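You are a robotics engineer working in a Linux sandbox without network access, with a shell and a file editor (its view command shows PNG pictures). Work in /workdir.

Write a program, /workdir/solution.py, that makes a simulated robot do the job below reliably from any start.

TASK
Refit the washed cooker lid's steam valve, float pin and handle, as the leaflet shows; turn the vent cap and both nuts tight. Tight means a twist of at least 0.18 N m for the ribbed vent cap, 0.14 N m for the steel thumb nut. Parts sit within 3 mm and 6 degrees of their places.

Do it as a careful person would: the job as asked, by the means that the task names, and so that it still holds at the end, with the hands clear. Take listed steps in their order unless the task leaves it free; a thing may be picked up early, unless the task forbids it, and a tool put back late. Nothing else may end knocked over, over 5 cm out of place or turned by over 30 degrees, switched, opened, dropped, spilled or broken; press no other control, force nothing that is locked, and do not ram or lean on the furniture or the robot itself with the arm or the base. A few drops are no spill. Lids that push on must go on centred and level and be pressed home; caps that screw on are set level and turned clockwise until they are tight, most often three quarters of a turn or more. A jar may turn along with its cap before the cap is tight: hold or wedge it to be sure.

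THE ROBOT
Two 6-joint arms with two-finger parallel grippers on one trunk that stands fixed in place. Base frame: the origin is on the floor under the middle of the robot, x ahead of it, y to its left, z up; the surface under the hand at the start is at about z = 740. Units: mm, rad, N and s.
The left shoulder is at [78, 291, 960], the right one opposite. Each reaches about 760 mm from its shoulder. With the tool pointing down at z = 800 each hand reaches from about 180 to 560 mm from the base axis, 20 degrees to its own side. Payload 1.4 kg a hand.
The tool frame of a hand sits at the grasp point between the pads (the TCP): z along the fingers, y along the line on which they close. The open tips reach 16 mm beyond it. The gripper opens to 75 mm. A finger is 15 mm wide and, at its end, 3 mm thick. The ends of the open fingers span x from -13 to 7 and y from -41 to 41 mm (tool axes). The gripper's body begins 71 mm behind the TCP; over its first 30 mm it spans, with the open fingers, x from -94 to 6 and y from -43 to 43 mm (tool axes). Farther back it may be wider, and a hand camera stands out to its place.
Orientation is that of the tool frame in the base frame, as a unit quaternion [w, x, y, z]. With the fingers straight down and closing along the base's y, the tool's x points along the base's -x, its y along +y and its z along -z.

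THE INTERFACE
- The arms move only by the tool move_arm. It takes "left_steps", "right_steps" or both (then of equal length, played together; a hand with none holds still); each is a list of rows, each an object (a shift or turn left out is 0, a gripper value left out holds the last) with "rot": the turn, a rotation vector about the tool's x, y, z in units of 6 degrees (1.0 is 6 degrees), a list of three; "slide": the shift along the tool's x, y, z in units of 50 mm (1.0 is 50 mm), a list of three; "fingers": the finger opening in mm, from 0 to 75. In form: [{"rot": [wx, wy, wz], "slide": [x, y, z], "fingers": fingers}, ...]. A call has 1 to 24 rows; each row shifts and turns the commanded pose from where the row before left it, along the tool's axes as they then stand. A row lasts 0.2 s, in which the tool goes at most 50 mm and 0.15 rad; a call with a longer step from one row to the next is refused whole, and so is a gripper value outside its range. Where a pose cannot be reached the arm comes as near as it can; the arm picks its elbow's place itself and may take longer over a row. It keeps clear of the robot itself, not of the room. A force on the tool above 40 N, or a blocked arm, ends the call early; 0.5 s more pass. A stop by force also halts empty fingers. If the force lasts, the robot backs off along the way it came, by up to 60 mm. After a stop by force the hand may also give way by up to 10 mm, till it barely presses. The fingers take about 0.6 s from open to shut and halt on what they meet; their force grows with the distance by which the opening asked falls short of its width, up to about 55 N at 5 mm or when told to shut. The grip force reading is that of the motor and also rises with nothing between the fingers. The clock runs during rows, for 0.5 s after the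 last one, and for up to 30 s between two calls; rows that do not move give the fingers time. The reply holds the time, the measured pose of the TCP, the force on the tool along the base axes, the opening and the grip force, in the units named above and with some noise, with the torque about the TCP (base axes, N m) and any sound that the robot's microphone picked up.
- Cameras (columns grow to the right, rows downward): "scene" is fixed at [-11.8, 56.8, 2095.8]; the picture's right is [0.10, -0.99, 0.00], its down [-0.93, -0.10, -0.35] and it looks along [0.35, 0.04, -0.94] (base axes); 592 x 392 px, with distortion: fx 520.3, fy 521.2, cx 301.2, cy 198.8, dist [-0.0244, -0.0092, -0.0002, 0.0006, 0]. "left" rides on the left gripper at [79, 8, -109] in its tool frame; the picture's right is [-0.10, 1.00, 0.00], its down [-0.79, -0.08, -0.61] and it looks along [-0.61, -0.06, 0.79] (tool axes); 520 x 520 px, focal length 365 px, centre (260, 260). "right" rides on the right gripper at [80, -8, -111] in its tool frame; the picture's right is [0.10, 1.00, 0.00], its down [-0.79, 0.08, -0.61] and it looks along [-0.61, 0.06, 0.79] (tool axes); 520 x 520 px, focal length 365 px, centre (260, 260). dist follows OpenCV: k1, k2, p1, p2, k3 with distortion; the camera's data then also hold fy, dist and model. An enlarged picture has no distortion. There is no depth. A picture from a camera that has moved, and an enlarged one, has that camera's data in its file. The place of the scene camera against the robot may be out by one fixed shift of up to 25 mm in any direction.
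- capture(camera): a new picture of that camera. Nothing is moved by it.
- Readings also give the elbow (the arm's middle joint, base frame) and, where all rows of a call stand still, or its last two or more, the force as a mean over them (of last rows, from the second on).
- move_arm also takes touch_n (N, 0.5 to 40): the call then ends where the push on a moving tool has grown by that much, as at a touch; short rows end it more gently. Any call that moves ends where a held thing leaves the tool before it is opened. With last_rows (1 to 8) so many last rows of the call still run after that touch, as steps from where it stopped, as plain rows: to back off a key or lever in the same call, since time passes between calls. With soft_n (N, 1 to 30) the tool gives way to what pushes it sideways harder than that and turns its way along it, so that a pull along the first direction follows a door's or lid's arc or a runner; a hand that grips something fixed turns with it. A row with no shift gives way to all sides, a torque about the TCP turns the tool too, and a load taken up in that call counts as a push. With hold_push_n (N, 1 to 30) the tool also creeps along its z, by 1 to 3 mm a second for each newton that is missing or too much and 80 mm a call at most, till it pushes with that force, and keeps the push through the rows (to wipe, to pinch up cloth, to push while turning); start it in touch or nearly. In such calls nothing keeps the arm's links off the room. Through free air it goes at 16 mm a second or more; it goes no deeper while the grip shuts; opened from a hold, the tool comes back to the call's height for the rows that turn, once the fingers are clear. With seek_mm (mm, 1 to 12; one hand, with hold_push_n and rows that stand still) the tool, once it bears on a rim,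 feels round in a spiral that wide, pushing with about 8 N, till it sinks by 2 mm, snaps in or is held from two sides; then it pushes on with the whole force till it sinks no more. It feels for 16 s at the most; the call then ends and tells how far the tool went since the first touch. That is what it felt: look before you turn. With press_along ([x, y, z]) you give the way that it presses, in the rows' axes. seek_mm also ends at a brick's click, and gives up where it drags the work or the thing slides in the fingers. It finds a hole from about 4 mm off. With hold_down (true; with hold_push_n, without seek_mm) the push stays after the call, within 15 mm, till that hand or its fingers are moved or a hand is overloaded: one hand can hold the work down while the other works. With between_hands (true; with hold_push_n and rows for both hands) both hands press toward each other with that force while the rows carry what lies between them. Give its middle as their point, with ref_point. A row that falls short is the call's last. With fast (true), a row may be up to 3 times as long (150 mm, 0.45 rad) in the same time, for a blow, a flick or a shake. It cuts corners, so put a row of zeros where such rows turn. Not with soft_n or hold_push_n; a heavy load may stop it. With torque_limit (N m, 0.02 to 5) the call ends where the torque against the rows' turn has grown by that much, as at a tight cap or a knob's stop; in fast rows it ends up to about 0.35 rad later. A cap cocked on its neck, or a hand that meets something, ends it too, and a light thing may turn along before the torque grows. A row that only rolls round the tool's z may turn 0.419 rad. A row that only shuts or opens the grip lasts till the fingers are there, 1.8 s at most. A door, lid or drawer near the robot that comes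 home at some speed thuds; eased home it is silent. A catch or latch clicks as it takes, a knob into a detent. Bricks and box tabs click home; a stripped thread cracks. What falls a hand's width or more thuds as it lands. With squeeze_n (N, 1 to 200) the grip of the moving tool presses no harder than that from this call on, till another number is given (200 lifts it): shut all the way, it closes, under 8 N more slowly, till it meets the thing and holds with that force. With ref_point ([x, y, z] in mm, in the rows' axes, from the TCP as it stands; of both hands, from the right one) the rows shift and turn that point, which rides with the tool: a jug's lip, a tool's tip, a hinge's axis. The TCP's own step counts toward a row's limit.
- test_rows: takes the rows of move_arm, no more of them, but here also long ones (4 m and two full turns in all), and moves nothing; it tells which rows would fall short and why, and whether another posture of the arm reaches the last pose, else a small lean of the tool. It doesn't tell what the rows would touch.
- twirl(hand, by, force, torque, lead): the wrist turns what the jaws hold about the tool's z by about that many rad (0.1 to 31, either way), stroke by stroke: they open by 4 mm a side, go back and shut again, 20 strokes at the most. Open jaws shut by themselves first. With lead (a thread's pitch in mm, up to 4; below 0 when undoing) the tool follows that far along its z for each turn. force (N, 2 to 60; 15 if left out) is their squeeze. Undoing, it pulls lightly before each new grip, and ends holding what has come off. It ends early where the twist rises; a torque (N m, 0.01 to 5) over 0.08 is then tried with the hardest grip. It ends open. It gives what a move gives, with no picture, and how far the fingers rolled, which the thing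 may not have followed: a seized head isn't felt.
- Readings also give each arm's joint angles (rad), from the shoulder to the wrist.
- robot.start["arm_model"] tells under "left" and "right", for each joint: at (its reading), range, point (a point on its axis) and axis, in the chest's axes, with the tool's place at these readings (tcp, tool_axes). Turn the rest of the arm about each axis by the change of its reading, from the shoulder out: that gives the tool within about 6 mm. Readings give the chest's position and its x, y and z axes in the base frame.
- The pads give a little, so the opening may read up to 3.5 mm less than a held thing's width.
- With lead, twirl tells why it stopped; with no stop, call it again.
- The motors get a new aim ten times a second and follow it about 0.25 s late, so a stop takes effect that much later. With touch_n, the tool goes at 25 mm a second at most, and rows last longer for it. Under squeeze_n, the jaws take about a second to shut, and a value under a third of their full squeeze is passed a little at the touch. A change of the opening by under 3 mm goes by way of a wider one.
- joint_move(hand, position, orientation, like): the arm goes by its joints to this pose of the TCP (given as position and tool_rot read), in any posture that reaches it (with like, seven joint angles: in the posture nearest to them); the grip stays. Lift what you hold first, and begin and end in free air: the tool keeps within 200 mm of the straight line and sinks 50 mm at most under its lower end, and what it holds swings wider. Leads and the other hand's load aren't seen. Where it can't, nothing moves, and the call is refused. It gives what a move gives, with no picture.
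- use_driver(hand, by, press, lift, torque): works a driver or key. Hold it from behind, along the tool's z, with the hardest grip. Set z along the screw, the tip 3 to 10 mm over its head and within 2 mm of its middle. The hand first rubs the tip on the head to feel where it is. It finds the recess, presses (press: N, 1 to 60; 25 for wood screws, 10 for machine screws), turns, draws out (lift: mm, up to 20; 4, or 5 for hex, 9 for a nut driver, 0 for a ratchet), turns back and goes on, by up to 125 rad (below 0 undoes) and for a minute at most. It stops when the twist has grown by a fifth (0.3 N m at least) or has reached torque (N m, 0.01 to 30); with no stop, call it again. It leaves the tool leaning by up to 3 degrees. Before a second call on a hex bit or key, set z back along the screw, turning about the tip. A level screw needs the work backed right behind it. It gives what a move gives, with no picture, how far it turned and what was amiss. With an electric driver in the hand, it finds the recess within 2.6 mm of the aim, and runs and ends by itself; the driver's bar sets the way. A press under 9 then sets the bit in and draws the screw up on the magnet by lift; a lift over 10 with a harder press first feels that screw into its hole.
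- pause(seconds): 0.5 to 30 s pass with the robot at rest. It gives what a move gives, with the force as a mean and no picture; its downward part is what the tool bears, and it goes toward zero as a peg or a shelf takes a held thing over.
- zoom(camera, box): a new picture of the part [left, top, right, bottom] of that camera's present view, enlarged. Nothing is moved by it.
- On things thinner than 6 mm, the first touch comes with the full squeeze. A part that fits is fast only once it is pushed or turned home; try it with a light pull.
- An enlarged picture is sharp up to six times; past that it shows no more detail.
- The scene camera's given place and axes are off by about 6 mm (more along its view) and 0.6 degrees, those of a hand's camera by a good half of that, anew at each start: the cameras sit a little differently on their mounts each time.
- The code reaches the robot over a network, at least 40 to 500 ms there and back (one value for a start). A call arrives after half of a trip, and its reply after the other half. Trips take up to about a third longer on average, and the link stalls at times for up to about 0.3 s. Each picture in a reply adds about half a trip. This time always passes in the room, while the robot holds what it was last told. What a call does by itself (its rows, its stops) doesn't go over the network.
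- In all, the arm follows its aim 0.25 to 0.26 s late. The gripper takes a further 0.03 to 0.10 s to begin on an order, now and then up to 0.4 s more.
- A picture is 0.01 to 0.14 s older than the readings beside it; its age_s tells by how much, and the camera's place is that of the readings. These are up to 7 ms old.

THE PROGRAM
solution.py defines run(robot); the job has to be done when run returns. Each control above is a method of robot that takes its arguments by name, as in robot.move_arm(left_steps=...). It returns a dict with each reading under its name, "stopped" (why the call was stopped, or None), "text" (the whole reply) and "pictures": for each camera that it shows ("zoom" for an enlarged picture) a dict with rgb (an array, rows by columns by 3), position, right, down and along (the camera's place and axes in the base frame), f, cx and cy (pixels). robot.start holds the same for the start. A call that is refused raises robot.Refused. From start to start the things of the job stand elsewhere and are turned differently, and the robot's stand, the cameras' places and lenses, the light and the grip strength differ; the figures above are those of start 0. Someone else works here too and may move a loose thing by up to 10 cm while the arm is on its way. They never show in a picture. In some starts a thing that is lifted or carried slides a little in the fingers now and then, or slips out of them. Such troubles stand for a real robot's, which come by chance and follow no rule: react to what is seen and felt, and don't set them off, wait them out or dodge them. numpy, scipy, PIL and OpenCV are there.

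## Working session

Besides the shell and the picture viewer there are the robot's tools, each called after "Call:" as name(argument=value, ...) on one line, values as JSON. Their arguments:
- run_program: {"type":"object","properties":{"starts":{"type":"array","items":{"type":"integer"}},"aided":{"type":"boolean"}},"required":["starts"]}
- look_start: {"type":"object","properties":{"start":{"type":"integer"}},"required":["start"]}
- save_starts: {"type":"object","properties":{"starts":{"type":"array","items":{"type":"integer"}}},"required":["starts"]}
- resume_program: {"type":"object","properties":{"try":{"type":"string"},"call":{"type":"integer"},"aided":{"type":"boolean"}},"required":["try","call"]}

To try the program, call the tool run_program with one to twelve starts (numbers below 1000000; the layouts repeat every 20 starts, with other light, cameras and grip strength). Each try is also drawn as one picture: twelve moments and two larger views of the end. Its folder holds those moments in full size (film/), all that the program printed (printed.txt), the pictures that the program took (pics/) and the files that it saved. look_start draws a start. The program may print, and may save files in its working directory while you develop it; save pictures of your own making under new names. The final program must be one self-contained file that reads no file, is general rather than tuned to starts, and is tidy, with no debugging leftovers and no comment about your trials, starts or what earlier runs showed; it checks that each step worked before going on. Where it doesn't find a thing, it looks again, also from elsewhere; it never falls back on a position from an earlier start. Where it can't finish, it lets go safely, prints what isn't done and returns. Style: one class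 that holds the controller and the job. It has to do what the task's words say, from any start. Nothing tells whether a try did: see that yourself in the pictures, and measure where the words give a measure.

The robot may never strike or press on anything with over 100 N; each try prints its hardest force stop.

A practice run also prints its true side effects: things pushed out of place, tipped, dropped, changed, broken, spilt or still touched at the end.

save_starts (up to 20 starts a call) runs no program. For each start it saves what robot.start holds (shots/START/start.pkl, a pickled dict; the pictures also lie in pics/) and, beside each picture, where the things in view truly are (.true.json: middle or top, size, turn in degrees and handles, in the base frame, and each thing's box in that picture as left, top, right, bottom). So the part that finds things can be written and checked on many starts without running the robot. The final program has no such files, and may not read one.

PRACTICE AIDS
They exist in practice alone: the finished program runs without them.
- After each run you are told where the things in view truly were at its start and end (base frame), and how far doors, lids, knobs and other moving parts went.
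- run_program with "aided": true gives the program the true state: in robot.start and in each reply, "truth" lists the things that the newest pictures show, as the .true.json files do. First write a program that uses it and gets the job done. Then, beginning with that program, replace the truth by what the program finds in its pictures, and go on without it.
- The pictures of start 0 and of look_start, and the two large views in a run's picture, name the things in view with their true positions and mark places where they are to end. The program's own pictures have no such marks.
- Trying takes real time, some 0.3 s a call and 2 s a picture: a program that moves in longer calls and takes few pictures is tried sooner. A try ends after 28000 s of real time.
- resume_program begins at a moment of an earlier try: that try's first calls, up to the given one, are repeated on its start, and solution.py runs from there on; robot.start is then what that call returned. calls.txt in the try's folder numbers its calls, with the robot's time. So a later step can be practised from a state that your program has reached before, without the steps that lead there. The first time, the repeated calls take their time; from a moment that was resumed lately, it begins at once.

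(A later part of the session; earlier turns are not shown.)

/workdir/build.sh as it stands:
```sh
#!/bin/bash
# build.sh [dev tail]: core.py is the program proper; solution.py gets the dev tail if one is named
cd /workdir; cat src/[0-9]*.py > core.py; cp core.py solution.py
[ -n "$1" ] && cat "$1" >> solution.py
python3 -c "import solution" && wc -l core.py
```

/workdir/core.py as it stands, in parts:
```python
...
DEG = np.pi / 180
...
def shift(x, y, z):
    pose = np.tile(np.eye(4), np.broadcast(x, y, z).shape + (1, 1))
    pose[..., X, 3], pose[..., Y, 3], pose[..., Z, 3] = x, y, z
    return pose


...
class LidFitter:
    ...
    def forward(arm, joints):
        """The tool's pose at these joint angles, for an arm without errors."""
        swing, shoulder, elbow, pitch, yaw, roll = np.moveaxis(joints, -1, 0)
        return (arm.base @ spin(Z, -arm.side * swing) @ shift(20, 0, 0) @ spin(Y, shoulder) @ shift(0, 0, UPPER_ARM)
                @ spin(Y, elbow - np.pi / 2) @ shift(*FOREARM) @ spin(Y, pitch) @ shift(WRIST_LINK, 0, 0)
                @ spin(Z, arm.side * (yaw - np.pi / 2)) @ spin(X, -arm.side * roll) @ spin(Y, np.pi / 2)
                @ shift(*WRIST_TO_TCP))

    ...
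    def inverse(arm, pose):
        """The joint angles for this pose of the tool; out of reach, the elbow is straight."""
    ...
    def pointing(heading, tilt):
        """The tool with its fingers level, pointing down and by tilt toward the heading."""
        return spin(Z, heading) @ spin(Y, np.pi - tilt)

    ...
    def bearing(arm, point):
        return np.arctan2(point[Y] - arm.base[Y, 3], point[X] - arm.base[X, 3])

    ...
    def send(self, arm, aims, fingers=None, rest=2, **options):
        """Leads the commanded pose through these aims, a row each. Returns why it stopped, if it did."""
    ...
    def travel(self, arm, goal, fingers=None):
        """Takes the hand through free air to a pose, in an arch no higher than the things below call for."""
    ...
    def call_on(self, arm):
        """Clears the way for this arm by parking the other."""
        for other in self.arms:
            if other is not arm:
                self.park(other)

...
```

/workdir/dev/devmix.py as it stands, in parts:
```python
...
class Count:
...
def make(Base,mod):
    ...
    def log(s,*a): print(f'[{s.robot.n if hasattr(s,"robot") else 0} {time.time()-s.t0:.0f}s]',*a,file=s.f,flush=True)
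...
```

```bash
cd /workdir; cat src/40_room.py src/50_plan.py
```

```text
    # The room, as solids to keep clear of.

    def fixtures(self):
        """The things that stay where they are, each with its pose."""
        ground = [block((-500, -2000, 0), (2000, 2000, TABLE_Z)), block((-500, -420, 0), (150, 420, 905))]
        if self.lid is None:
            return [(np.eye(4), solid) for solid in ground]
        table, board = TABLE_Z - PLATE_Z, BOARD_Z - PLATE_Z
        leaflet = block((0, -150, 0), (20, 410, 350))
        leaflet.pose = shift(200, 0, table) @ spin(Y, 37 * DEG) @ leaflet.pose
        work = [block((*BOARD[0], table), (*BOARD[1], board)), block((-102, -126, table), (102, 126, board + 4)),
                block((-98, -34, table), (98, 34, -6)), block((-34, -123, table), (34, 123, -6)),
                block((-85, -110, table), (85, 110, 0)), drum(*NECK, 21.5, 0, 16), drum(*GUIDE, 9.5, 0, 13), leaflet]
        work += [drum(*place, 3, 0, 18) for place in STUDS]
        work += [drum(x, y, 13, table, board + height) for x, y, height in HOLDERS]
        return [(np.eye(4), solid) for solid in ground] + [(self.lid, solid) for solid in work]

    def solids(self, leave_out=None):
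        return self.fixtures() + [(part.pose, solid) for part in self.parts for solid in part.solids
                                  if part.pose is not None and part is not leave_out]

    @staticmethod
    def distances(points, solids):
        """From each point to the nearest of the solids; below 0 inside one."""
        nearest = np.full(points.shape[:-1], 50.0 + 55.0)
        low, high = points.reshape(-1, 3).min(axis=0), points.reshape(-1, 3).max(axis=0)
        for pose, solid in solids:
            pose = pose @ solid.pose
            if norm(np.clip(pose[:3, 3], low, high) - pose[:3, 3]) < norm(solid.half) + 50:
                local = np.abs((points - pose[:3, 3]) @ pose[:3, :3])
                if solid.round:
                    local = np.stack([np.hypot(local[..., X], local[..., Y]), local[..., Z]], axis=-1)
                beyond = local - solid.half
                nearest = np.minimum(nearest, norm(np.maximum(beyond, 0), axis=-1) + np.minimum(beyond.max(axis=-1), 0))
        return nearest

    def clearance(self, poses, opening, part=None, hold=None, extra=()):
        """The room round the hand at each pose. The part is no obstacle; with a hold, it rides along."""
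        points = gripper_points(opening)
        if hold is not None:
            points = np.vstack([points, np.pad(apply(hold, part.points[::3]), ((0, 0), (0, 1)))])
        solids = self.solids(part) + list(extra)
        return (self.distances(apply(poses, points[:, :3]), solids) - points[:, 3]).min(axis=-1)

    def vantages(self, arm, point, distance, headings, tilts, cants=0.0):
        """Poses from which the camera sees the point at that distance, beyond the fingertips."""
        spot = apply(arm.eye_error @ arm.mount, distance * unit(np.array([0, -0.33, 1])))[0]
        return (shift(*point) @ self.pointing(self.bearing(arm, point) + headings, tilts) @ spin(X, cants)
                @ shift(*-spot))

    # Calibration.

    def find_lid(self, arm):
        """Looks over the table for the lid, which from then on gives the measure for all places."""
        for x, y, tilt in ((530, 0, 15), (620, 0, 25), (440, 0, 10), (530, 200, 15), (530, -200, 15), (530, 0, 30)):
            self.travel(arm, self.vantages(arm, (x, y, PLATE_Z), 370, 0.0, tilt * DEG), OPEN)
            view = self.look(arm)
            fit = self.locate(view, LID, [shift(x, y, PLATE_Z)], self.spread((5, 5, 6), 45), 70, reach=250, keep=4)
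            fit = self.refine([(view, LID)], fit.pose, fit.pose, self.spread(8, 100))
            if fit.score > 0.55 and fit.marks > 80:
                errors = self.fit_errors(arm, [self.sighting(view, fit)], lid_known=False)
                seen = self.true_pose(arm, view.joints, errors) @ inv(view.tool) @ fit.pose
                self.lid = shift(seen[X, 3], seen[Y, 3], PLATE_Z)
                arm.sightings.append(self.sighting(view, fit))
                arm.errors = self.fit_errors(arm, arm.sightings)
                return
        raise Setback('the lid is not to be seen')

    def sighting(self, view, fit):
        """What a fit of the lid tells about the arm, weighted by the fit's and the arm's scatter."""
        lever = np.eye(6)
        lever[3:, :3] = np.cross(fit.pose[:3, 3] - view.tool[:3, 3], np.eye(3))
        scatter = inv(fit.certainty) + lever @ np.diag(self.spread(0.12, 0.5) ** 2) @ lever.T
        return Record(joints=view.joints, lid=inv(view.pose) @ fit.pose, weight=inv(np.linalg.cholesky(scatter)))

    def misfit(self, arm, sightings, errors, lid_known=True):
        joints, lids, weights = (np.array([getattr(s, key) for s in sightings]) for key in ('joints', 'lid', 'weight'))
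        seen = self.true_pose(arm, joints, errors) @ arm.eye_error @ arm.mount @ lids
        lid = self.lid if lid_known else shift(seen[0, X, 3], seen[0, Y, 3], PLATE_Z)
        return np.einsum('nij,nj->ni', weights, offset(lid, seen))

    def fit_errors(self, arm, sightings, lid_known=True):
        def misses(scaled):
            miss = self.misfit(arm, sightings, scaled * ARM_SPREAD, lid_known).ravel()
            return np.r_[miss / (1 + (miss / 4) ** 2) ** 0.25, scaled]
        return least_squares(misses, arm.errors / ARM_SPREAD).x * ARM_SPREAD

    def calibrate(self, arm):
        """Learns the arm's errors from views of the lid, and the camera's seat from views of the fingers."""
        self.call_on(arm)
        if self.lid is None:
            self.find_lid(arm)
        views = []
        for attempt in range(18):
            known = len(arm.sightings)
            self.travel(arm, self.fresh_vantage(arm, [view.joints for view in views]), (OPEN, OPEN, 24)[attempt % 3])
            views.append(self.look(arm))
            spread, tries = [(self.spread(4, 30), 70), (self.spread(2, 12), 30), (self.spread(1, 6), 10)][
                (known > 0) + (known > 2)]
            fit = self.locate(views[-1], LID, [self.lid], spread, tries, keep=3)
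            fit = self.refine([(views[-1], LID)], fit.pose, fit.pose, self.spread(8, 100), reaches=(5, 3, 2, 2))
            if fit.score > 0.55 and fit.marks > 80:
                arm.sightings.append(self.sighting(views[-1], fit))
                arm.errors = self.fit_errors(arm, arm.sightings)
            agreeing = norm(self.misfit(arm, arm.sightings, arm.errors), axis=1) < 5 if arm.sightings else []
            if sum(agreeing) >= 8:
                arm.sightings = [sighting for sighting, good in zip(arm.sightings, agreeing) if good]
                self.fit_fingers(arm, views)
                arm.errors = self.fit_errors(arm, arm.sightings)
                return
        raise Setback(f'the {arm.name} arm could not be calibrated')

    def fresh_vantage(self, arm, earlier):
        """A view of the lid in a posture unlike the earlier ones; nearer and bolder once the arm is known."""
        bold = min(1.0, (len(arm.sightings) + 0.5) / 3)
        headings, tilts, cants = self.random.uniform((-70, -25, -20), (70, 22, 20), (200, 3)).T * bold * DEG
        poses = self.vantages(arm, self.lid[:3, 3], 350 - 70 * bold, headings, tilts + 18 * DEG, cants)
        fitness = np.minimum(self.leeway(arm, poses) - 0.1, (self.clearance(poses, OPEN) - 30) / 100)
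        joints = self.joints_for(arm, poses) * (1, 1, 1, 1, 1.5, 0.6)
        novelty = norm(joints[:, None] - np.array(earlier) * (1, 1, 1, 1, 1.5, 0.6), axis=2).min(axis=1) if earlier else 0
        return poses[np.argmax(novelty + 20 * np.minimum(fitness, 0))]

    def fit_fingers(self, arm, views):
        views = views + [self.look(arm, apply(self.tool(arm), (0, 0, 0)), arm.opening + 30)]
        sights = [(Record(**{**vars(view), 'pose': arm.mount, 'mask': None}), finger_figure(view.opening))
                  for view in views]
        spread = self.spread(0.5, 3)
        starts = [self.locate(view, shape, [np.eye(4)], spread, 6) for view, shape in sights[:4]]
        fit = self.refine(sights, max(starts, key=lambda start: start.score).pose, np.eye(4), spread,
                          reaches=(8, 5, 3, 2, 2))
        if fit.score < 0.35:
            raise Setback(f'the {arm.name} fingers are not to be made out')
        arm.eye_error = inv(fit.pose)

    def centre_on_robot(self):
        """Shifts all places so that the two arms' bases are off by as little as can be."""
        away = np.mean([arm.errors[15:17] for arm in self.arms], axis=0)
        self.lid = shift(*-away, 0) @ self.lid
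        for arm in self.arms:
            arm.errors[15:17] -= away

    # Planning: which hand takes a part how, and whether it must be set down on the way.

    def ratings(self, arm, part, pose, gap):
        """How well the hand can be at each grasp (rows) of each likeness (columns) of the part at this pose."""
        tools = pose @ part.likenesses @ part.grasps[:, None]
        leeway = np.minimum(self.leeway(arm, tools), self.leeway(arm, shift(0, 0, 35) @ tools) + 0.05)
        room = np.full(leeway.shape, -1.0)
        own = [] if part.round else [(pose, solid) for solid in part.solids]
        for width in np.unique(part.widths):
            able = (leeway > 0) & (part.widths == width)[:, None] & (tools[..., Z, Z] < -0.5)
            for back in (0, 25):
                if able.any():
                    room_here = self.clearance(tools[able] @ shift(0, 0, -back), min(OPEN, width + 2 * gap), part,
                                               extra=own)
                    room[able] = np.minimum(room[able], room_here) if back else room_here
                    able &= room > 0.7
        roll = np.abs(self.joints_for(arm, tools)[..., 5])
        rating = 1.2 * np.sqrt(np.clip(leeway / 0.25, 0, 1))
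        return np.where(room > 0.7, rating + np.minimum(room, 3) / 3 - 0.15 * roll - 2.2, -np.inf)

    def station(self, part, pose, gap=7.0):
        """A pose of the part, with each hand's best likeness and its rating for each grasp."""
        ratings = np.array([self.ratings(arm, part, pose, gap) for arm in self.arms])
        return Record(pose=pose, likeness=ratings.argmax(axis=2), rating=ratings.max(axis=2))

    def link(self, part, start, end):
        """The best move of the part from one station to another."""
        values = start.rating + end.rating + part.merits
        hand, grasp = np.unravel_index(values.argmax(), values.shape)
        return Record(value=values[hand, grasp], arm=self.arms[hand], width=part.widths[grasp], end=end,
                      grasp=part.likenesses[start.likeness[hand, grasp]] @ part.grasps[grasp],
                      tool=end.pose @ part.likenesses[end.likeness[hand, grasp]] @ part.grasps[grasp])

    def ground_under(self, points):
        """The height of the table, board or lid at these places."""
        local = apply(inv(self.lid), points)[:, :2]
        on_board = ((local > BOARD[0]) & (local < BOARD[1])).all(axis=1)
        return np.select([(np.abs(local) < (85, 110)).all(axis=1), (np.abs(local) < (102, 126)).all(axis=1), on_board],
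                         [PLATE_Z, BOARD_Z + 4, BOARD_Z], TABLE_Z)

    @staticmethod
    def resting(part, attitude, x, y, ground):
        """The part in this attitude, with its middle over (x, y) and its lowest point on the ground."""
        points = apply(attitude, part.points)
        middle = (points.min(axis=0) + points.max(axis=0)) / 2
        return shift(x - middle[X], y - middle[Y], ground - points[:, Z].min()) @ attitude

    def free_spots(self, part, count):
        """Flat, free places near the robot where the part can be set down."""
        x, y = grid(np.arange(320, 620, 20), np.arange(-360, 440, 20))
        size = np.hypot(*part.points[:, :2].T).max()
        spots = np.column_stack([x, y, np.zeros(len(x))])
        spots[:, Z] = self.ground_under(spots)
        around = spots[:, None] + arc(0, 0, 0, size + 12, pieces=12)
        flat = (self.ground_under(around.reshape(-1, 3)).reshape(len(spots), -1) == spots[:, 2:]).all(axis=1)
        things = [(pose, solid) for pose, solid in self.solids(part) if solid.half.max() < 200]
        room = self.distances(spots + (0, 0, 8), things) - size
        costs = np.hypot(x - 375, 0.3 * y) + 4 * np.maximum(45 - room, 0) + 1e4 * (~flat | (room < 12))
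        chosen = []
        for _ in range(count):
            chosen.append(spots[costs.argmin()])
            costs = costs + 1e3 * (norm(spots - chosen[-1], axis=1) < 130)
        return chosen

    def plan(self, part):
        """The first move on the best way of the part to its seat."""
        start, seat = self.station(part, part.pose), self.station(part, self.lid @ part.seat @ shift(0, 0, 1), 4.0)
        direct = self.link(part, start, seat)
        direct.final = True
        if direct.value > -2.3:
            return direct
        headings = np.arange(0, 360, 30) * DEG
        attitudes = list(spin(Z, headings[:1 if part.round else 6]))
        if lean(part.pose) > 45 * DEG:
            attitudes += list(spin(Z, headings) @ spin(Y if part.round else X, np.pi / 2))
        stops = [self.station(part, self.resting(part, attitude, *spot))
                 for spot in self.free_spots(part, 4 if len(attitudes) < 7 else 2) for attitude in attitudes]
        onward = np.array([self.link(part, stop, seat).value for stop in stops])
        between = np.array([[self.link(part, one, other).value for other in stops] for one in stops])
        for _ in range(3):
            onward = np.maximum(onward, (between + onward).max(axis=1) - 1)
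        moves = [self.link(part, start, stop) for stop in stops]
        values = [move.value + rest - 1 for move, rest in zip(moves, onward)]
        if max(values) > direct.value:
            return Record(final=False, **vars(moves[int(np.argmax(values))]))
        if not np.isfinite(direct.value):
            raise Setback(f'no hand can take the {part.name} where it lies')
        return direct
```

```bash
cd /workdir; cat src/60_hand.py src/90_tail.py; cat dev/devmix.py dev/truthinit.py dev/t_a.py dev/t_b.py dev/vv.py dev/pl.py
```

```text
    # Picking up and putting down.

    def log(self, *words):
        pass

    def middle(self, part, pose):
        return apply(pose, (part.points.min(axis=0) + part.points.max(axis=0)) / 2)[0]

    def span(self, part):
        return 1.15 * norm(np.ptp(part.points, axis=0)) + 14

    def screens(self, but=None):
        """The figures that may hide something on the lid."""
        return [(part.shape, part.pose) for part in self.parts if part.done and part is not but]

    def close_in(self, arm, goal, back, gaps):
        """Nears the goal from one side in shrinking steps, so that friction holds each joint back alike."""
        for gap in gaps:
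            stopped = self.glide(arm, shift(*np.multiply(back, gap)) @ goal, pace=5.0, rest=1, touch_n=16)
            self.log('   gap', gap, offset(shift(*np.multiply(back, gap)) @ goal, self.tool(arm)) / self.spread(1, 1),
                     np.array(self.reply[f'{arm.name}_contact_force']))
            if stopped:
                return False
        return True

    def align(self, part, pose, near):
        """The likeness of a part's pose that is nearest to another pose of it."""
        if not part.round:
            poses = pose @ part.likenesses
            return poses[norm(offset(near, poses)[:, :3], axis=1).argmin()]
        if part.shape.ball:
            return frame(near[:3, :3], pose[:3, 3])
        axis = np.cross(near[:3, Z], pose[:3, Z])
        turn = unit(axis) * np.arctan2(norm(axis), near[:3, Z] @ pose[:3, Z])
        return nudge(near, np.r_[turn, pose[:3, 3] - near[:3, 3]])

    def pick(self, part, move):
        arm, opening = move.arm, min(OPEN, move.width + 14)
        self.call_on(arm)
        self.travel(arm, shift(0, 0, 30) @ part.pose @ move.grasp @ shift(0, 0, -25), OPEN)
        view = self.look(arm, self.middle(part, part.pose), self.span(part) + 10)
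        fit = self.locate(view, part.shape, [part.pose], self.spread(1.5, (4, 4, 1.5)), 4, reach=15)
        self.log('hover', part.name, round(fit.score, 2), offset(part.pose, fit.pose) / self.spread(1, 1))
        if fit.score < 0.45:
            part.pose = None
            raise Setback(f'the {part.name} is not where it was')
        level = self.align(part, frame(part.pose[:3, :3], fit.pose[:3, 3]), part.pose)
        part.pose = level if part.round else fit.pose
        goal = part.pose @ move.grasp
        self.grip(arm, opening, rest=0)
        if not self.close_in(arm, goal, -goal[:3, Z], (25, 8, 3, 1, 0)):
            raise Setback(f'the hand met something on its way to the {part.name}')
        arm.held, arm.hold = part, inv(self.tool(arm)) @ part.pose
        self.grip(arm, 0, squeeze_n=25)
        self.log('gripped', arm.opening, self.reply[f'{arm.name}_finger_force'])
        if abs(arm.opening + 1 - move.width) > 4:
            raise Setback(f'the fingers missed the {part.name}')
        part.pose = None
        self.slide(arm, np.r_[0, 0, 0, 0, 0, 35.0])
        self.check_hold(arm)

    def check_hold(self, arm, view=None):
        """Measures how the part sits in the fingers."""
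        part = arm.held
        view = view or self.look(arm, self.middle(part, self.tool(arm) @ arm.hold), self.span(part))
        inner = Record(**{**vars(view), 'pose': inv(view.tool) @ view.pose, 'mask': None if part.round else view.mask})
        fit = self.locate(inner, part.shape, [arm.hold], self.spread((1, 3, 1), (2.5, 1.5, 2.5)), 5)
        self.log('hold', part.name, round(fit.score, 2), offset(arm.hold, fit.pose) / self.spread(1, 1), fit.pose[:3, 3])
        if fit.score < 0.35:
            raise Setback(f'the {part.name} is not to be seen in the fingers')
        arm.hold = fit.pose

    def tool_for(self, arm, target, near):
        """The tool's pose, turned much like near, that brings what it holds to the target."""
        return self.align(arm.held, target, near @ arm.hold) @ inv(arm.hold)

    def sight_seat(self, arm, lid):
        """Measures the held part and the lid from one standpoint; returns the lid's pose as seen from there."""
        part = arm.held
        held, seat = self.middle(part, self.tool(arm) @ arm.hold), (lid @ part.seat)[:3, 3]
        views = [self.look(arm), self.look(arm, (held + seat) / 2, self.span(part) + norm(held - seat))]
        self.check_hold(arm, views[1])
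        screens = self.screens() + [(part.shape, views[1].tool @ arm.hold)]
        spread = self.spread(0.4, 2.5)
        first = self.refine([(views[0], LID)], lid, self.lid, spread, screens)
        fit = self.refine([(view, LID) for view in views], first.pose, self.lid, spread, screens, (6, 4, 3, 2, 2))
        self.log('lid', round(first.score, 2), round(fit.score, 2), offset(self.lid, fit.pose) / self.spread(1, 1))
        if fit.score < 0.35:
            raise Setback('the lid is not to be made out')
        return fit.pose

    def line_up(self, arm, near):
        """Steers the held part to just over its seat. Returns the tool's pose for the seat itself."""
        part, lid = arm.held, self.lid
        self.travel(arm, shift(0, 0, part.mouth + (40 if part.pitch > 2 else 22)) @ self.tool_for(arm, lid @ part.seat, near))
        lid = self.sight_seat(arm, lid)
        for _ in range(4):
            goal = self.tool_for(arm, lid @ part.seat, near)
            self.close_in(arm, shift(0, 0, part.mouth) @ goal, (0, 0, 1), (13, 7, 4, 3))
            lid = self.sight_seat(arm, lid)
            goal = self.tool_for(arm, lid @ part.seat, near)
            miss = offset(self.tool(arm) @ arm.hold, goal @ arm.hold)
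            self.log('miss', miss / self.spread(1, 1))
            if norm(miss[3:5]) < 0.6:
                break
        return goal

    def let_go(self, arm, gap=4.0):
        part = arm.held
        part.pose, arm.held, arm.hold = self.tool(arm) @ arm.hold, None, None
        self.grip(arm, arm.opening + 2 + 2 * gap)
        self.slide(arm, np.r_[0, 0, 0, -22 * self.tool(arm)[:3, Z]], rest=0)
        self.slide(arm, np.r_[0, 0, 0, 0, 0, 25.0], fingers=OPEN)

    def check_seat(self, arm, part):
        seat = self.lid @ part.seat
        views = [self.look(arm), self.look(arm, self.middle(part, seat), self.span(part) + 15)]
        screens = self.screens(part)
        lid = self.refine([(view, LID) for view in views], self.lid, self.lid, self.spread(0.4, 2.5),
                          screens + [(part.shape, seat)])
        fit = self.locate(views[1], part.shape, [lid.pose @ part.seat], self.spread(3, 2.5), 5, screens + [(LID, lid.pose)])
        self.log('seated', part.name, round(lid.score, 2), round(fit.score, 2),
                 offset(lid.pose @ part.seat, fit.pose) / self.spread(1, 1))


def run(robot):
    LidFitter(robot).run()
# dev-only mixin: logging, pictures with overlays, checkpoints
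import pickle,time,os,json,numpy as np,cv2
np.set_printoptions(precision=2,suppress=True,linewidth=220)
class Count:
    def __init__(s,robot,owner): s._r=robot;s._o=owner;s.start=robot.start;s.Refused=robot.Refused;s.n=0
    def __getattr__(s,k):
        f=getattr(s._r,k)
        def g(**a):
            r=f(**a);s.n+=1
            if r.get('truth'): s._o.truth=r['truth']
            if k not in('zoom','capture'):
                h=a.get('hand') or ('left' if 'left_steps' in a else 'right')
                if r.get('stopped') or 'sound' in r['text'].lower() or 'hear' in r['text'].lower() or k=='twirl': s._o.log('  CALL',k,'stopped:',r.get('stopped'),'|',[l for l in r['text'].split('\n') if not l.startswith(('left_','right_','chest','clock'))])
            return r
        return g
def make(Base,mod):
  class Dev(Base):
    def __init__(s,robot):
        s.f=open('log.txt','a');s.t0=time.time();s.truth=s.truth0=robot.start.get('truth');s.views=[];s.step='';s.last=None
        os.makedirs('v',exist_ok=True)
        c=Count(robot,s)
        if 'left' not in c.start.get('pictures',{}) or 'right' not in c.start['pictures']: c.start=dict(c.start,pictures=pickle.load(open('/workdir/shots/0/start.pkl','rb'))['pictures'])
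        super().__init__(c)
    def log(s,*a): print(f'[{s.robot.n if hasattr(s,"robot") else 0} {time.time()-s.t0:.0f}s]',*a,file=s.f,flush=True)
    def look(s,arm,point=None,span=0.):
        s.flush();v=super().look(arm,point,span);v.id=s.robot.n;v.arm=arm.name;v.fits=[];v.step=s.step;v.read=arm.read;v.mount=arm.mount;v.reply={k:x for k,x in s.reply.items() if k.startswith(arm.name)};s.last=v;return v
    def flush(s):
        v=s.last
        if v is not None:
            d={k:x for k,x in vars(v).items() if k not in('maps','mask','rgb')};d['png']=cv2.imencode('.png',v.rgb)[1]
            pickle.dump(d,open(f'v/{v.id:04d}.pkl','wb'))
        s.last=None
    def refine(s,sights,pose,guess,spread,screens=(),*a,**k):
        r=super().refine(sights,pose,guess,spread,screens,*a,**k)
        for v,shape in sights:
            if hasattr(v,'fits'):
                name='lid' if shape is mod['LID'] else next((p.name for p in s.parts if p.shape is shape),'other')
                v.fits.append(dict(name=name,pose=r.pose,score=r.score,spots=s.edge_marks(v,shape,r.pose,5,screens)[1].astype(np.float32)))
        return r
    def save_state(s,tag='',**extra):
        s.take(s.robot.pause(seconds=0.5))
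        st=dict(lid=s.lid,arms=s.arms,parts=[{k:x for k,x in vars(p).items()} for p in s.parts],n=s.robot.n,truth0=s.truth0,tag=tag,extra=extra)
        pickle.dump(st,open(f'state_{s.robot.n}_{s.reply["clock"]:.1f}.pkl','wb'));s.log('STATE',s.robot.n,tag)
    def resume(s):
        import glob,re
        s.n=int(re.search(r'start(\d+)',os.getcwd())[1]);s.tag=None;c=s.reply['clock']
        if c<1: return False
        F=glob.glob(f'/workdir/runs/*_start{s.n}/state_*_*.pkl');path=min(F,key=lambda f:abs(float(f[:-4].split('_')[-1])-c))
        s.log('RESUME',path,c)
        st=pickle.load(open(path,'rb'));s.tag=st['tag'];s.extra=st['extra'];s.lid=st['lid'];s.arms=st['arms'];s.robot.n=st['n'];s.truth0=st['truth0']
        for p,d in zip(s.parts,st['parts']):
            for k,x in d.items():
                if k in('pose','done','failures','doubt'): setattr(p,k,x)
        for a in s.arms:
            if a.held is not None: a.held=next(p for p in s.parts if p.name==a.held.name)
        return True
  return Dev
import numpy as np,pickle,json,glob
KEY={'sealing ring':'ring','valve body':'body','valve ball':'ball','vent cap':'cap','float pin':'pin','handle':'handle','left nut':'nut','right nut':'nut'}
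LIDS={0:(565,17),1:(515,-33),2:(515,-133),3:(515,17),4:(615,-33),5:(515,17),6:(515,67),7:(515,-83),8:(615,-83),9:(515,67),10:(515,67),11:(515,-33),12:(515,17),13:(515,-33),14:(515,-83),15:(515,-33),16:(565,-83),17:(515,-83),18:(515,67),19:(515,-83)}
def truth(n):
    t=json.load(open(glob.glob(f'/workdir/shots/{n%20}/pics/*scene.true.json')[0]))
    return t if isinstance(t,list) else next(v for v in t.values() if isinstance(v,list) and v and isinstance(v[0],dict))
def init(s,M,n,off=(0,0,0)):
    """rough part poses from the saved truth"""
    T=truth(n);nuts=sorted([t for t in T if 'nut' in t['name']],key=lambda t:-t['centre'][1]);spin,shift,DEG=M['spin'],M['shift'],M['DEG']
    for p in s.parts:
        t=nuts.pop(0) if 'nut' in p.name else next(t for t in T if KEY[p.name] in t['name'].split())
        tl=t['tilt']*DEG
        A=spin(2,t['yaw']*DEG)@(spin(0,tl) if p.name=='handle' and tl>1 else spin(1,tl if tl>1 and 'ball' not in p.name else 0))
        c=(p.points.min(0)+p.points.max(0))/2
        p.pose=shift(*(np.array(t['centre'])+off))@A@shift(*-c)

import sys,os,re,traceback; sys.path.insert(0,'/workdir/dev')
import devmix,truthinit
def run(robot):
    s=devmix.make(LidFitter,globals())(robot);n=int(re.search(r'start(\d+)',os.getcwd())[1])
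    try:
        if not s.resume():
            for arm in s.arms[::-1]: s.step='cal';s.calibrate(arm)
            s.centre_on_robot()
            truthinit.init(s,globals(),n,s.lid[:3,3]-(*truthinit.LIDS[n%20],PLATE_Z))
        for part in s.parts[:4]:
            if part.done: continue
            s.save_state(part.name);s.step=part.name
            move=s.plan(part);arm=move.arm;s.log('PLAN',part.name,arm.name,move.final,move.value,lean(move.tool)/DEG)
            s.pick(part,move)
            goal=s.line_up(arm,move.tool)
            if part.pitch: s.save_state('over',goal=goal);break
            s.close_in(arm,goal,(0,0,1),(part.mouth,max(part.mouth-4,1.5),1.5))
            s.let_go(arm);s.check_seat(arm,part);part.done=True;part.pose=s.lid@part.seat
    except Exception: s.log(traceback.format_exc())
    finally: s.flush()

import sys,os,re,traceback; sys.path.insert(0,'/workdir/dev')
import devmix,truthinit
def run(robot):
    s=devmix.make(LidFitter,globals())(robot);s.resume();s.step='screw'
    arm=next(a for a in s.arms if a.held);part=arm.held;goal=s.extra['goal'];arm.aim=arm.read;h=arm.name
    seat=goal@arm.hold;c=seat[:3,3]
    def about(a): return shift(*c)@spin(Z,a)@shift(*-c)
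    def rep(tag,pic=False):
        t=''
        if pic:
            v=s.look(arm,c+(0,0,18),90);f=s.locate(v,part.shape,[shift(0,0,4)@seat],s.spread(2,2.5),4,s.screens())
            t=str([(x['centre'],x['yaw'],x['tilt']) for x in s.truth if 'cap' in x['name'] or 'ring' in x['name']])+f' fit {f.score:.2f} {offset(seat,f.pose)/s.spread(1,1)}'
        T=s.tool(arm);P=T@hold
        s.log(tag,'pos',P[:3,3]-c,'yaw %.1f'%(offset(seat,P)[2]/DEG),'aim dz %.1f'%(arm.aim[2,3]-arm.read[2,3]),'F',np.array(s.reply[h+'_contact_force']),'M',np.array(s.reply[h+'_moment']),'w',arm.opening,t)
    hold=arm.hold
    try:
        A=np.arange(-120,121,5)*DEG;P=shift(0,0,4)@about(A)@goal
        ok=(s.leeway(arm,P)>0)&(s.clearance(P,62,part)>0);s.log(A[ok]/DEG)
        hi,lo=A[ok].max(),A[ok].min()
        rep('start',True)
        for k in range(7):
            s.slide(arm,np.r_[0,0,0,0,0,-2.],rest=2);rep('down',k in(3,6))
        a=0
        for k in range(9):
            while a>lo+1e-3:
                b=max(lo,a-25*DEG);rel=[s.reading_for(arm,about(x)@shift(0,0,4)@goal) for x in np.linspace(a,b,6)]
                d=offset(rel[0],arm.aim)
                st=s.send(arm,[nudge(r,d) for r in rel[1:]]);a=b;rep('turn')
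                if st: return
            rep('end',True)
            s.grip(arm,62);rep('open',True)
            z=(s.tool(arm)@hold)[2,3]-c[2]
            s.send(arm,[s.reading_for(arm,about(x)@shift(0,0,z)@goal) for x in np.linspace(a,hi,16)]);a=hi
            for _ in range(2): s.glide(arm,about(a)@shift(0,0,z)@goal)
            s.grip(arm,0,squeeze_n=15);s.slide(arm,np.r_[0,0,0,0,0,-3.]);rep('shut')
    except Exception: s.log(traceback.format_exc())
    finally: s.flush()
# vv.py run ids(comma, a-b ranges, or regex on step) [cols size] [raw]
import sys,glob,pickle,cv2,numpy as np,re
sys.path.insert(0,'/workdir/dev')
from show import sheet
def rundir(run): return sorted(glob.glob(f'/workdir/runs/{run}'+('' if 'start' in run else '*')))[0]
def loadv(f):
    d=pickle.load(open(f,'rb'));d['rgb']=cv2.imdecode(d['png'],1);return d
def overlay(d,best=True):
    im=d['rgb'].copy();B={}
    for f in d['fits']:
        if f['name'] not in B or f['score']>=B[f['name']]['score']-.03: B[f['name']]=f
    for f in B.values():
        if f['name']=='other' or f['score']<.3 and len(B)>2: continue
        for p in f['spots']: cv2.circle(im,tuple(np.round(p*8).astype(int)),6,(0,255,0) if f['name']!='lid' else (0,200,255),-1,cv2.LINE_AA,3)
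    return im,' '.join(f"{k[:5]}{f['score']:.2f}" for k,f in B.items() if k!='other')
if __name__=='__main__':
    ims,tags=[],[]
    for spec in sys.argv[1].split('+'):
        run,sel=spec.split(':')
        for f in sorted(glob.glob(rundir(run)+'/v/*.pkl')):
            i=int(f[-8:-4])
            if re.fullmatch(r'[\d,\-]+',sel):
                if not any(int(r.split('-')[0])<=i<=int(r.split('-')[-1]) for r in sel.split(',')): continue
                d=loadv(f)
            else:
                d=loadv(f)
                if not re.search(sel,d['step']): continue
            im,t=overlay(d);ims.append(d['rgb'] if 'raw' in sys.argv else im);tags.append(f"{i} {d['arm'][0]} {t}")
    sheet(ims[:48],'/tmp/a.png',int(sys.argv[2]) if len(sys.argv)>2 else 4,int(sys.argv[3]) if len(sys.argv)>3 else 400,tags)
import sys,pickle,time;sys.path.insert(0,'/workdir/dev');sys.path.insert(0,'/workdir')
from core import *
import core,truthinit
np.set_printoptions(precision=2,suppress=True,linewidth=200)
def ht(T): return f"h{np.arctan2(-T[0,1],T[1,1])/DEG:.0f} t{np.arctan2(-T[2,0],-T[2,2])/DEG:.0f}"
for n in map(int,sys.argv[1:]):
    s=LidFitter(Record(start=pickle.load(open(f'/workdir/shots/{n}/start.pkl','rb'))));s.lid=shift(*truthinit.LIDS[n],PLATE_Z);truthinit.init(s,vars(core),n)
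    out=[];t0=time.time()
    for p in s.parts:
        o=[]
        for k in range(5):
            try: m=s.plan(p)
            except Setback as e: o.append('FAIL');break
            G=inv(m.end.pose)@m.tool
            o.append(f"{m.arm.name[0]} {m.value:.1f} {ht(p.pose@m.grasp)}>{ht(m.tool)}"+('' if m.final else f" @{m.end.pose[0,3]:.0f},{m.end.pose[1,3]:.0f},{lean(m.end.pose)/DEG:.0f}"))
            p.pose=m.end.pose
            if m.final: break
        p.pose=s.lid@p.seat;out.append(p.name.split()[-1]+': '+' / '.join(o))
    print(n,f'{time.time()-t0:.0f}s',' | '.join(out))
```

```bash
cd /workdir; nproc; free -g; ls start0/pics shots/0 shots/0/pics
```

```text
2
               total        used        free      shared  buff/cache   available
Mem:               3           0           3           0           0           3
Swap:              0           0           0
shots/0:
pics
start.pkl

shots/0/pics:
000_left.json
000_left.png
000_left.true.json
000_right.json
000_right.png
000_right.true.json
000_scene.json
000_scene.png
000_scene.true.json

start0/pics:
000_left.json
000_left.png
000_right.json
000_right.png
000_scene.json
000_scene.png
```

View /workdir/start0/pics/000_scene.png

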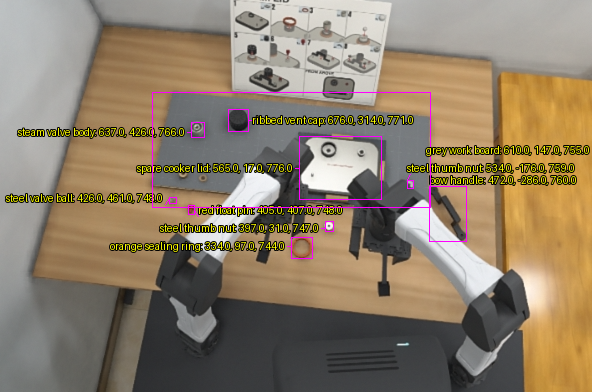

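```bash
cd /workdir; cat > dev/t_f.py <<'EOF'

import sys,os,re,traceback,pickle; sys.path.insert(0,'/workdir/dev')
import devmix,truthinit
def run(robot):
    s=devmix.make(LidFitter,globals())(robot);n=int(re.search(r'start(\d+)',os.getcwd())[1])
    R=[]
    try:
        arm=s.arms[n%2];s.call_on(arm)
        p=np.array([[560,0,900],[400,arm.side*300,830],[640,0,900]][n%3])
        s.travel(arm,shift(*p)@s.pointing(s.bearing(arm,p),[35,15,45][n%3]*DEG))
        q0=s.inverse(arm,arm.aim)
        def go(q,rest=1,rows=2,**o):
            a=s.inverse(arm,arm.aim)
            s.send(arm,[s.forward(arm,a+(q-a)*(k+1)/rows) for k in range(rows)],rest=rest,**o)
            R.append(dict(cmd=q-q0,read=s.inverse(arm,arm.read)-q0,j=s.reply[arm.name+'_joint angles'],F=s.reply[arm.name+'_contact_force'],M=s.reply[arm.name+'_moment'],t=s.reply['clock'],stop=s.reply['stopped']))
        sg=np.array([1,1,-1,1,1,1])*np.array([1,1,1,2,2,2])
        for k in list(range(0,13))+list(range(11,-13,-1))+list(range(-11,1)): go(q0+sg*0.003*k)
        for k in range(4): go(q0)
        for k in (10,10,10,-10,-10,-10,10,10,0,0): go(q0+sg*0.003*k)
        for k in (10,10,-10,-10,10,10,0,0): go(q0+sg*0.003*k,rows=8)
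        s.log(s.reply['text'],s.reply)
    except Exception: s.log(traceback.format_exc())
    finally: pickle.dump((q0,R),open('R.pkl','wb'))
EOF
./build.sh dev/t_f.py
```

```text
960 core.py
```

Call:
run_program(starts=[0,1,5])

```text
start 0: the program ran to its end; ended at 110 s after 75 calls; force stops 0; side effects: none; picture: runs/015_start0/film.png
truly, at the start (base frame, mm): orange sealing ring middle [334.0, 97.0, 744.0], turned -85.0 degrees; steam valve body middle [637.0, 426.0, 766.0], turned -74.0 degrees; steel valve ball middle [426.0, 461.0, 748.0], turned 12.0 degrees; red float pin middle [405.0, 407.0, 748.0], turned 89.0 degrees; bow handle middle [472.0, -286.0, 760.0], turned -148.0 degrees; ribbed vent cap middle [676.0, 314.0, 771.0], turned -179.0 degrees; steel thumb nut middle [534.0, -176.0, 759.0], turned -73.0 degrees; steel thumb nut middle [397.0, 31.0, 747.0], turned 97.0 degrees; spare cooker lid middle [565.0, 17.0, 776.0], turned -90.0 degrees; grey work board middle [610.0, 147.0, 755.0], turned -90.0 degrees
truly, at the end (base frame, mm): orange sealing ring middle [334.0, 97.0, 744.0], turned -85.0 degrees; steam valve body middle [637.0, 426.0, 766.0], turned -74.0 degrees; steel valve ball middle [426.0, 461.0, 748.0], turned 12.0 degrees; red float pin middle [405.0, 407.0, 748.0], turned 89.0 degrees; bow handle middle [472.0, -286.0, 760.0], turned -148.0 degrees; ribbed vent cap middle [676.0, 314.0, 771.0], turned -179.0 degrees; steel thumb nut middle [534.0, -176.0, 759.0], turned -73.0 degrees; steel thumb nut middle [397.0, 31.0, 747.0], turned 97.0 degrees; spare cooker lid middle [565.0, 17.0, 776.0], turned -90.0 degrees; grey work board middle [610.0, 147.0, 755.0], turned -90.0 degrees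; lid leaflet middle [876.0, 141.0, 873.0], turned -91.0 degrees; rice cooker plug middle [278.0, -748.0, 778.0], turned -90.0 degrees

start 1: the program ran to its end; ended at 103 s after 75 calls; force stops 0; side effects: none; picture: runs/015_start1/film.png
truly, at the start (base frame, mm): orange sealing ring middle [598.0, 134.0, 756.0], turned -119.0 degrees; steam valve body middle [354.0, 288.0, 754.0], turned 135.0 degrees; steel valve ball middle [357.0, 378.0, 748.0], turned 177.0 degrees; red float pin middle [392.0, 236.0, 751.0], turned 0.0 degrees; bow handle middle [510.0, -198.0, 772.0], turned 0.0 degrees; ribbed vent cap middle [614.0, 318.0, 771.0], turned -139.0 degrees; steel thumb nut middle [388.0, -223.0, 747.0], turned -8.0 degrees; steel thumb nut middle [589.0, -255.0, 759.0], turned -141.0 degrees; spare cooker lid middle [515.0, -33.0, 776.0], turned -90.0 degrees; grey work board middle [560.0, 97.0, 755.0], turned -90.0 degrees
truly, at the end (base frame, mm): orange sealing ring middle [598.0, 134.0, 756.0], turned -119.0 degrees; steam valve body middle [354.0, 288.0, 754.0], turned 135.0 degrees; steel valve ball middle [357.0, 378.0, 748.0], turned 177.0 degrees; red float pin middle [392.0, 236.0, 751.0], turned 0.0 degrees; bow handle middle [510.0, -198.0, 772.0], turned 0.0 degrees; ribbed vent cap middle [614.0, 318.0, 771.0], turned -139.0 degrees; steel thumb nut middle [388.0, -223.0, 747.0], turned -8.0 degrees; steel thumb nut middle [589.0, -255.0, 759.0], turned -141.0 degrees; spare cooker lid middle [515.0, -33.0, 776.0], turned -90.0 degrees; grey work board middle [560.0, 97.0, 755.0], turned -90.0 degrees

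start 5: the program ran to its end; ended at 109 s after 76 calls; force stops 0; side effects: none; picture: runs/015_start5/film.png
truly, at the start (base frame, mm): orange sealing ring middle [414.0, 282.0, 756.0], turned 77.0 degrees; steam valve body middle [551.0, 388.0, 766.0], turned 128.0 degrees; steel valve ball middle [628.0, 171.0, 760.0], turned -109.0 degrees; red float pin middle [544.0, 185.0, 763.0], turned 166.0 degrees; bow handle middle [352.0, -161.0, 760.0], turned -105.0 degrees; ribbed vent cap middle [461.0, 537.0, 769.0], turned -159.0 degrees; steel thumb nut middle [520.0, -223.0, 759.0], turned -143.0 degrees; steel thumb nut middle [432.0, -261.0, 747.0], turned 39.0 degrees; spare cooker lid middle [515.0, 17.0, 776.0], turned -90.0 degrees; grey work board middle [560.0, 147.0, 755.0], turned -90.0 degrees
truly, at the end (base frame, mm): orange sealing ring middle [414.0, 282.0, 756.0], turned 77.0 degrees; steam valve body middle [551.0, 388.0, 766.0], turned 128.0 degrees; steel valve ball middle [628.0, 171.0, 760.0], turned -109.0 degrees; red float pin middle [544.0, 185.0, 763.0], turned 166.0 degrees; bow handle middle [352.0, -161.0, 760.0], turned -105.0 degrees; ribbed vent cap middle [461.0, 537.0, 769.0], turned -159.0 degrees; steel thumb nut middle [520.0, -223.0, 759.0], turned -143.0 degrees; steel thumb nut middle [432.0, -261.0, 747.0], turned 39.0 degrees; spare cooker lid middle [515.0, 17.0, 776.0], turned -90.0 degrees; grey work board middle [560.0, 147.0, 755.0], turned -90.0 degrees; lid leaflet middle [827.0, 167.0, 873.0], turned -89.0 degrees
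```

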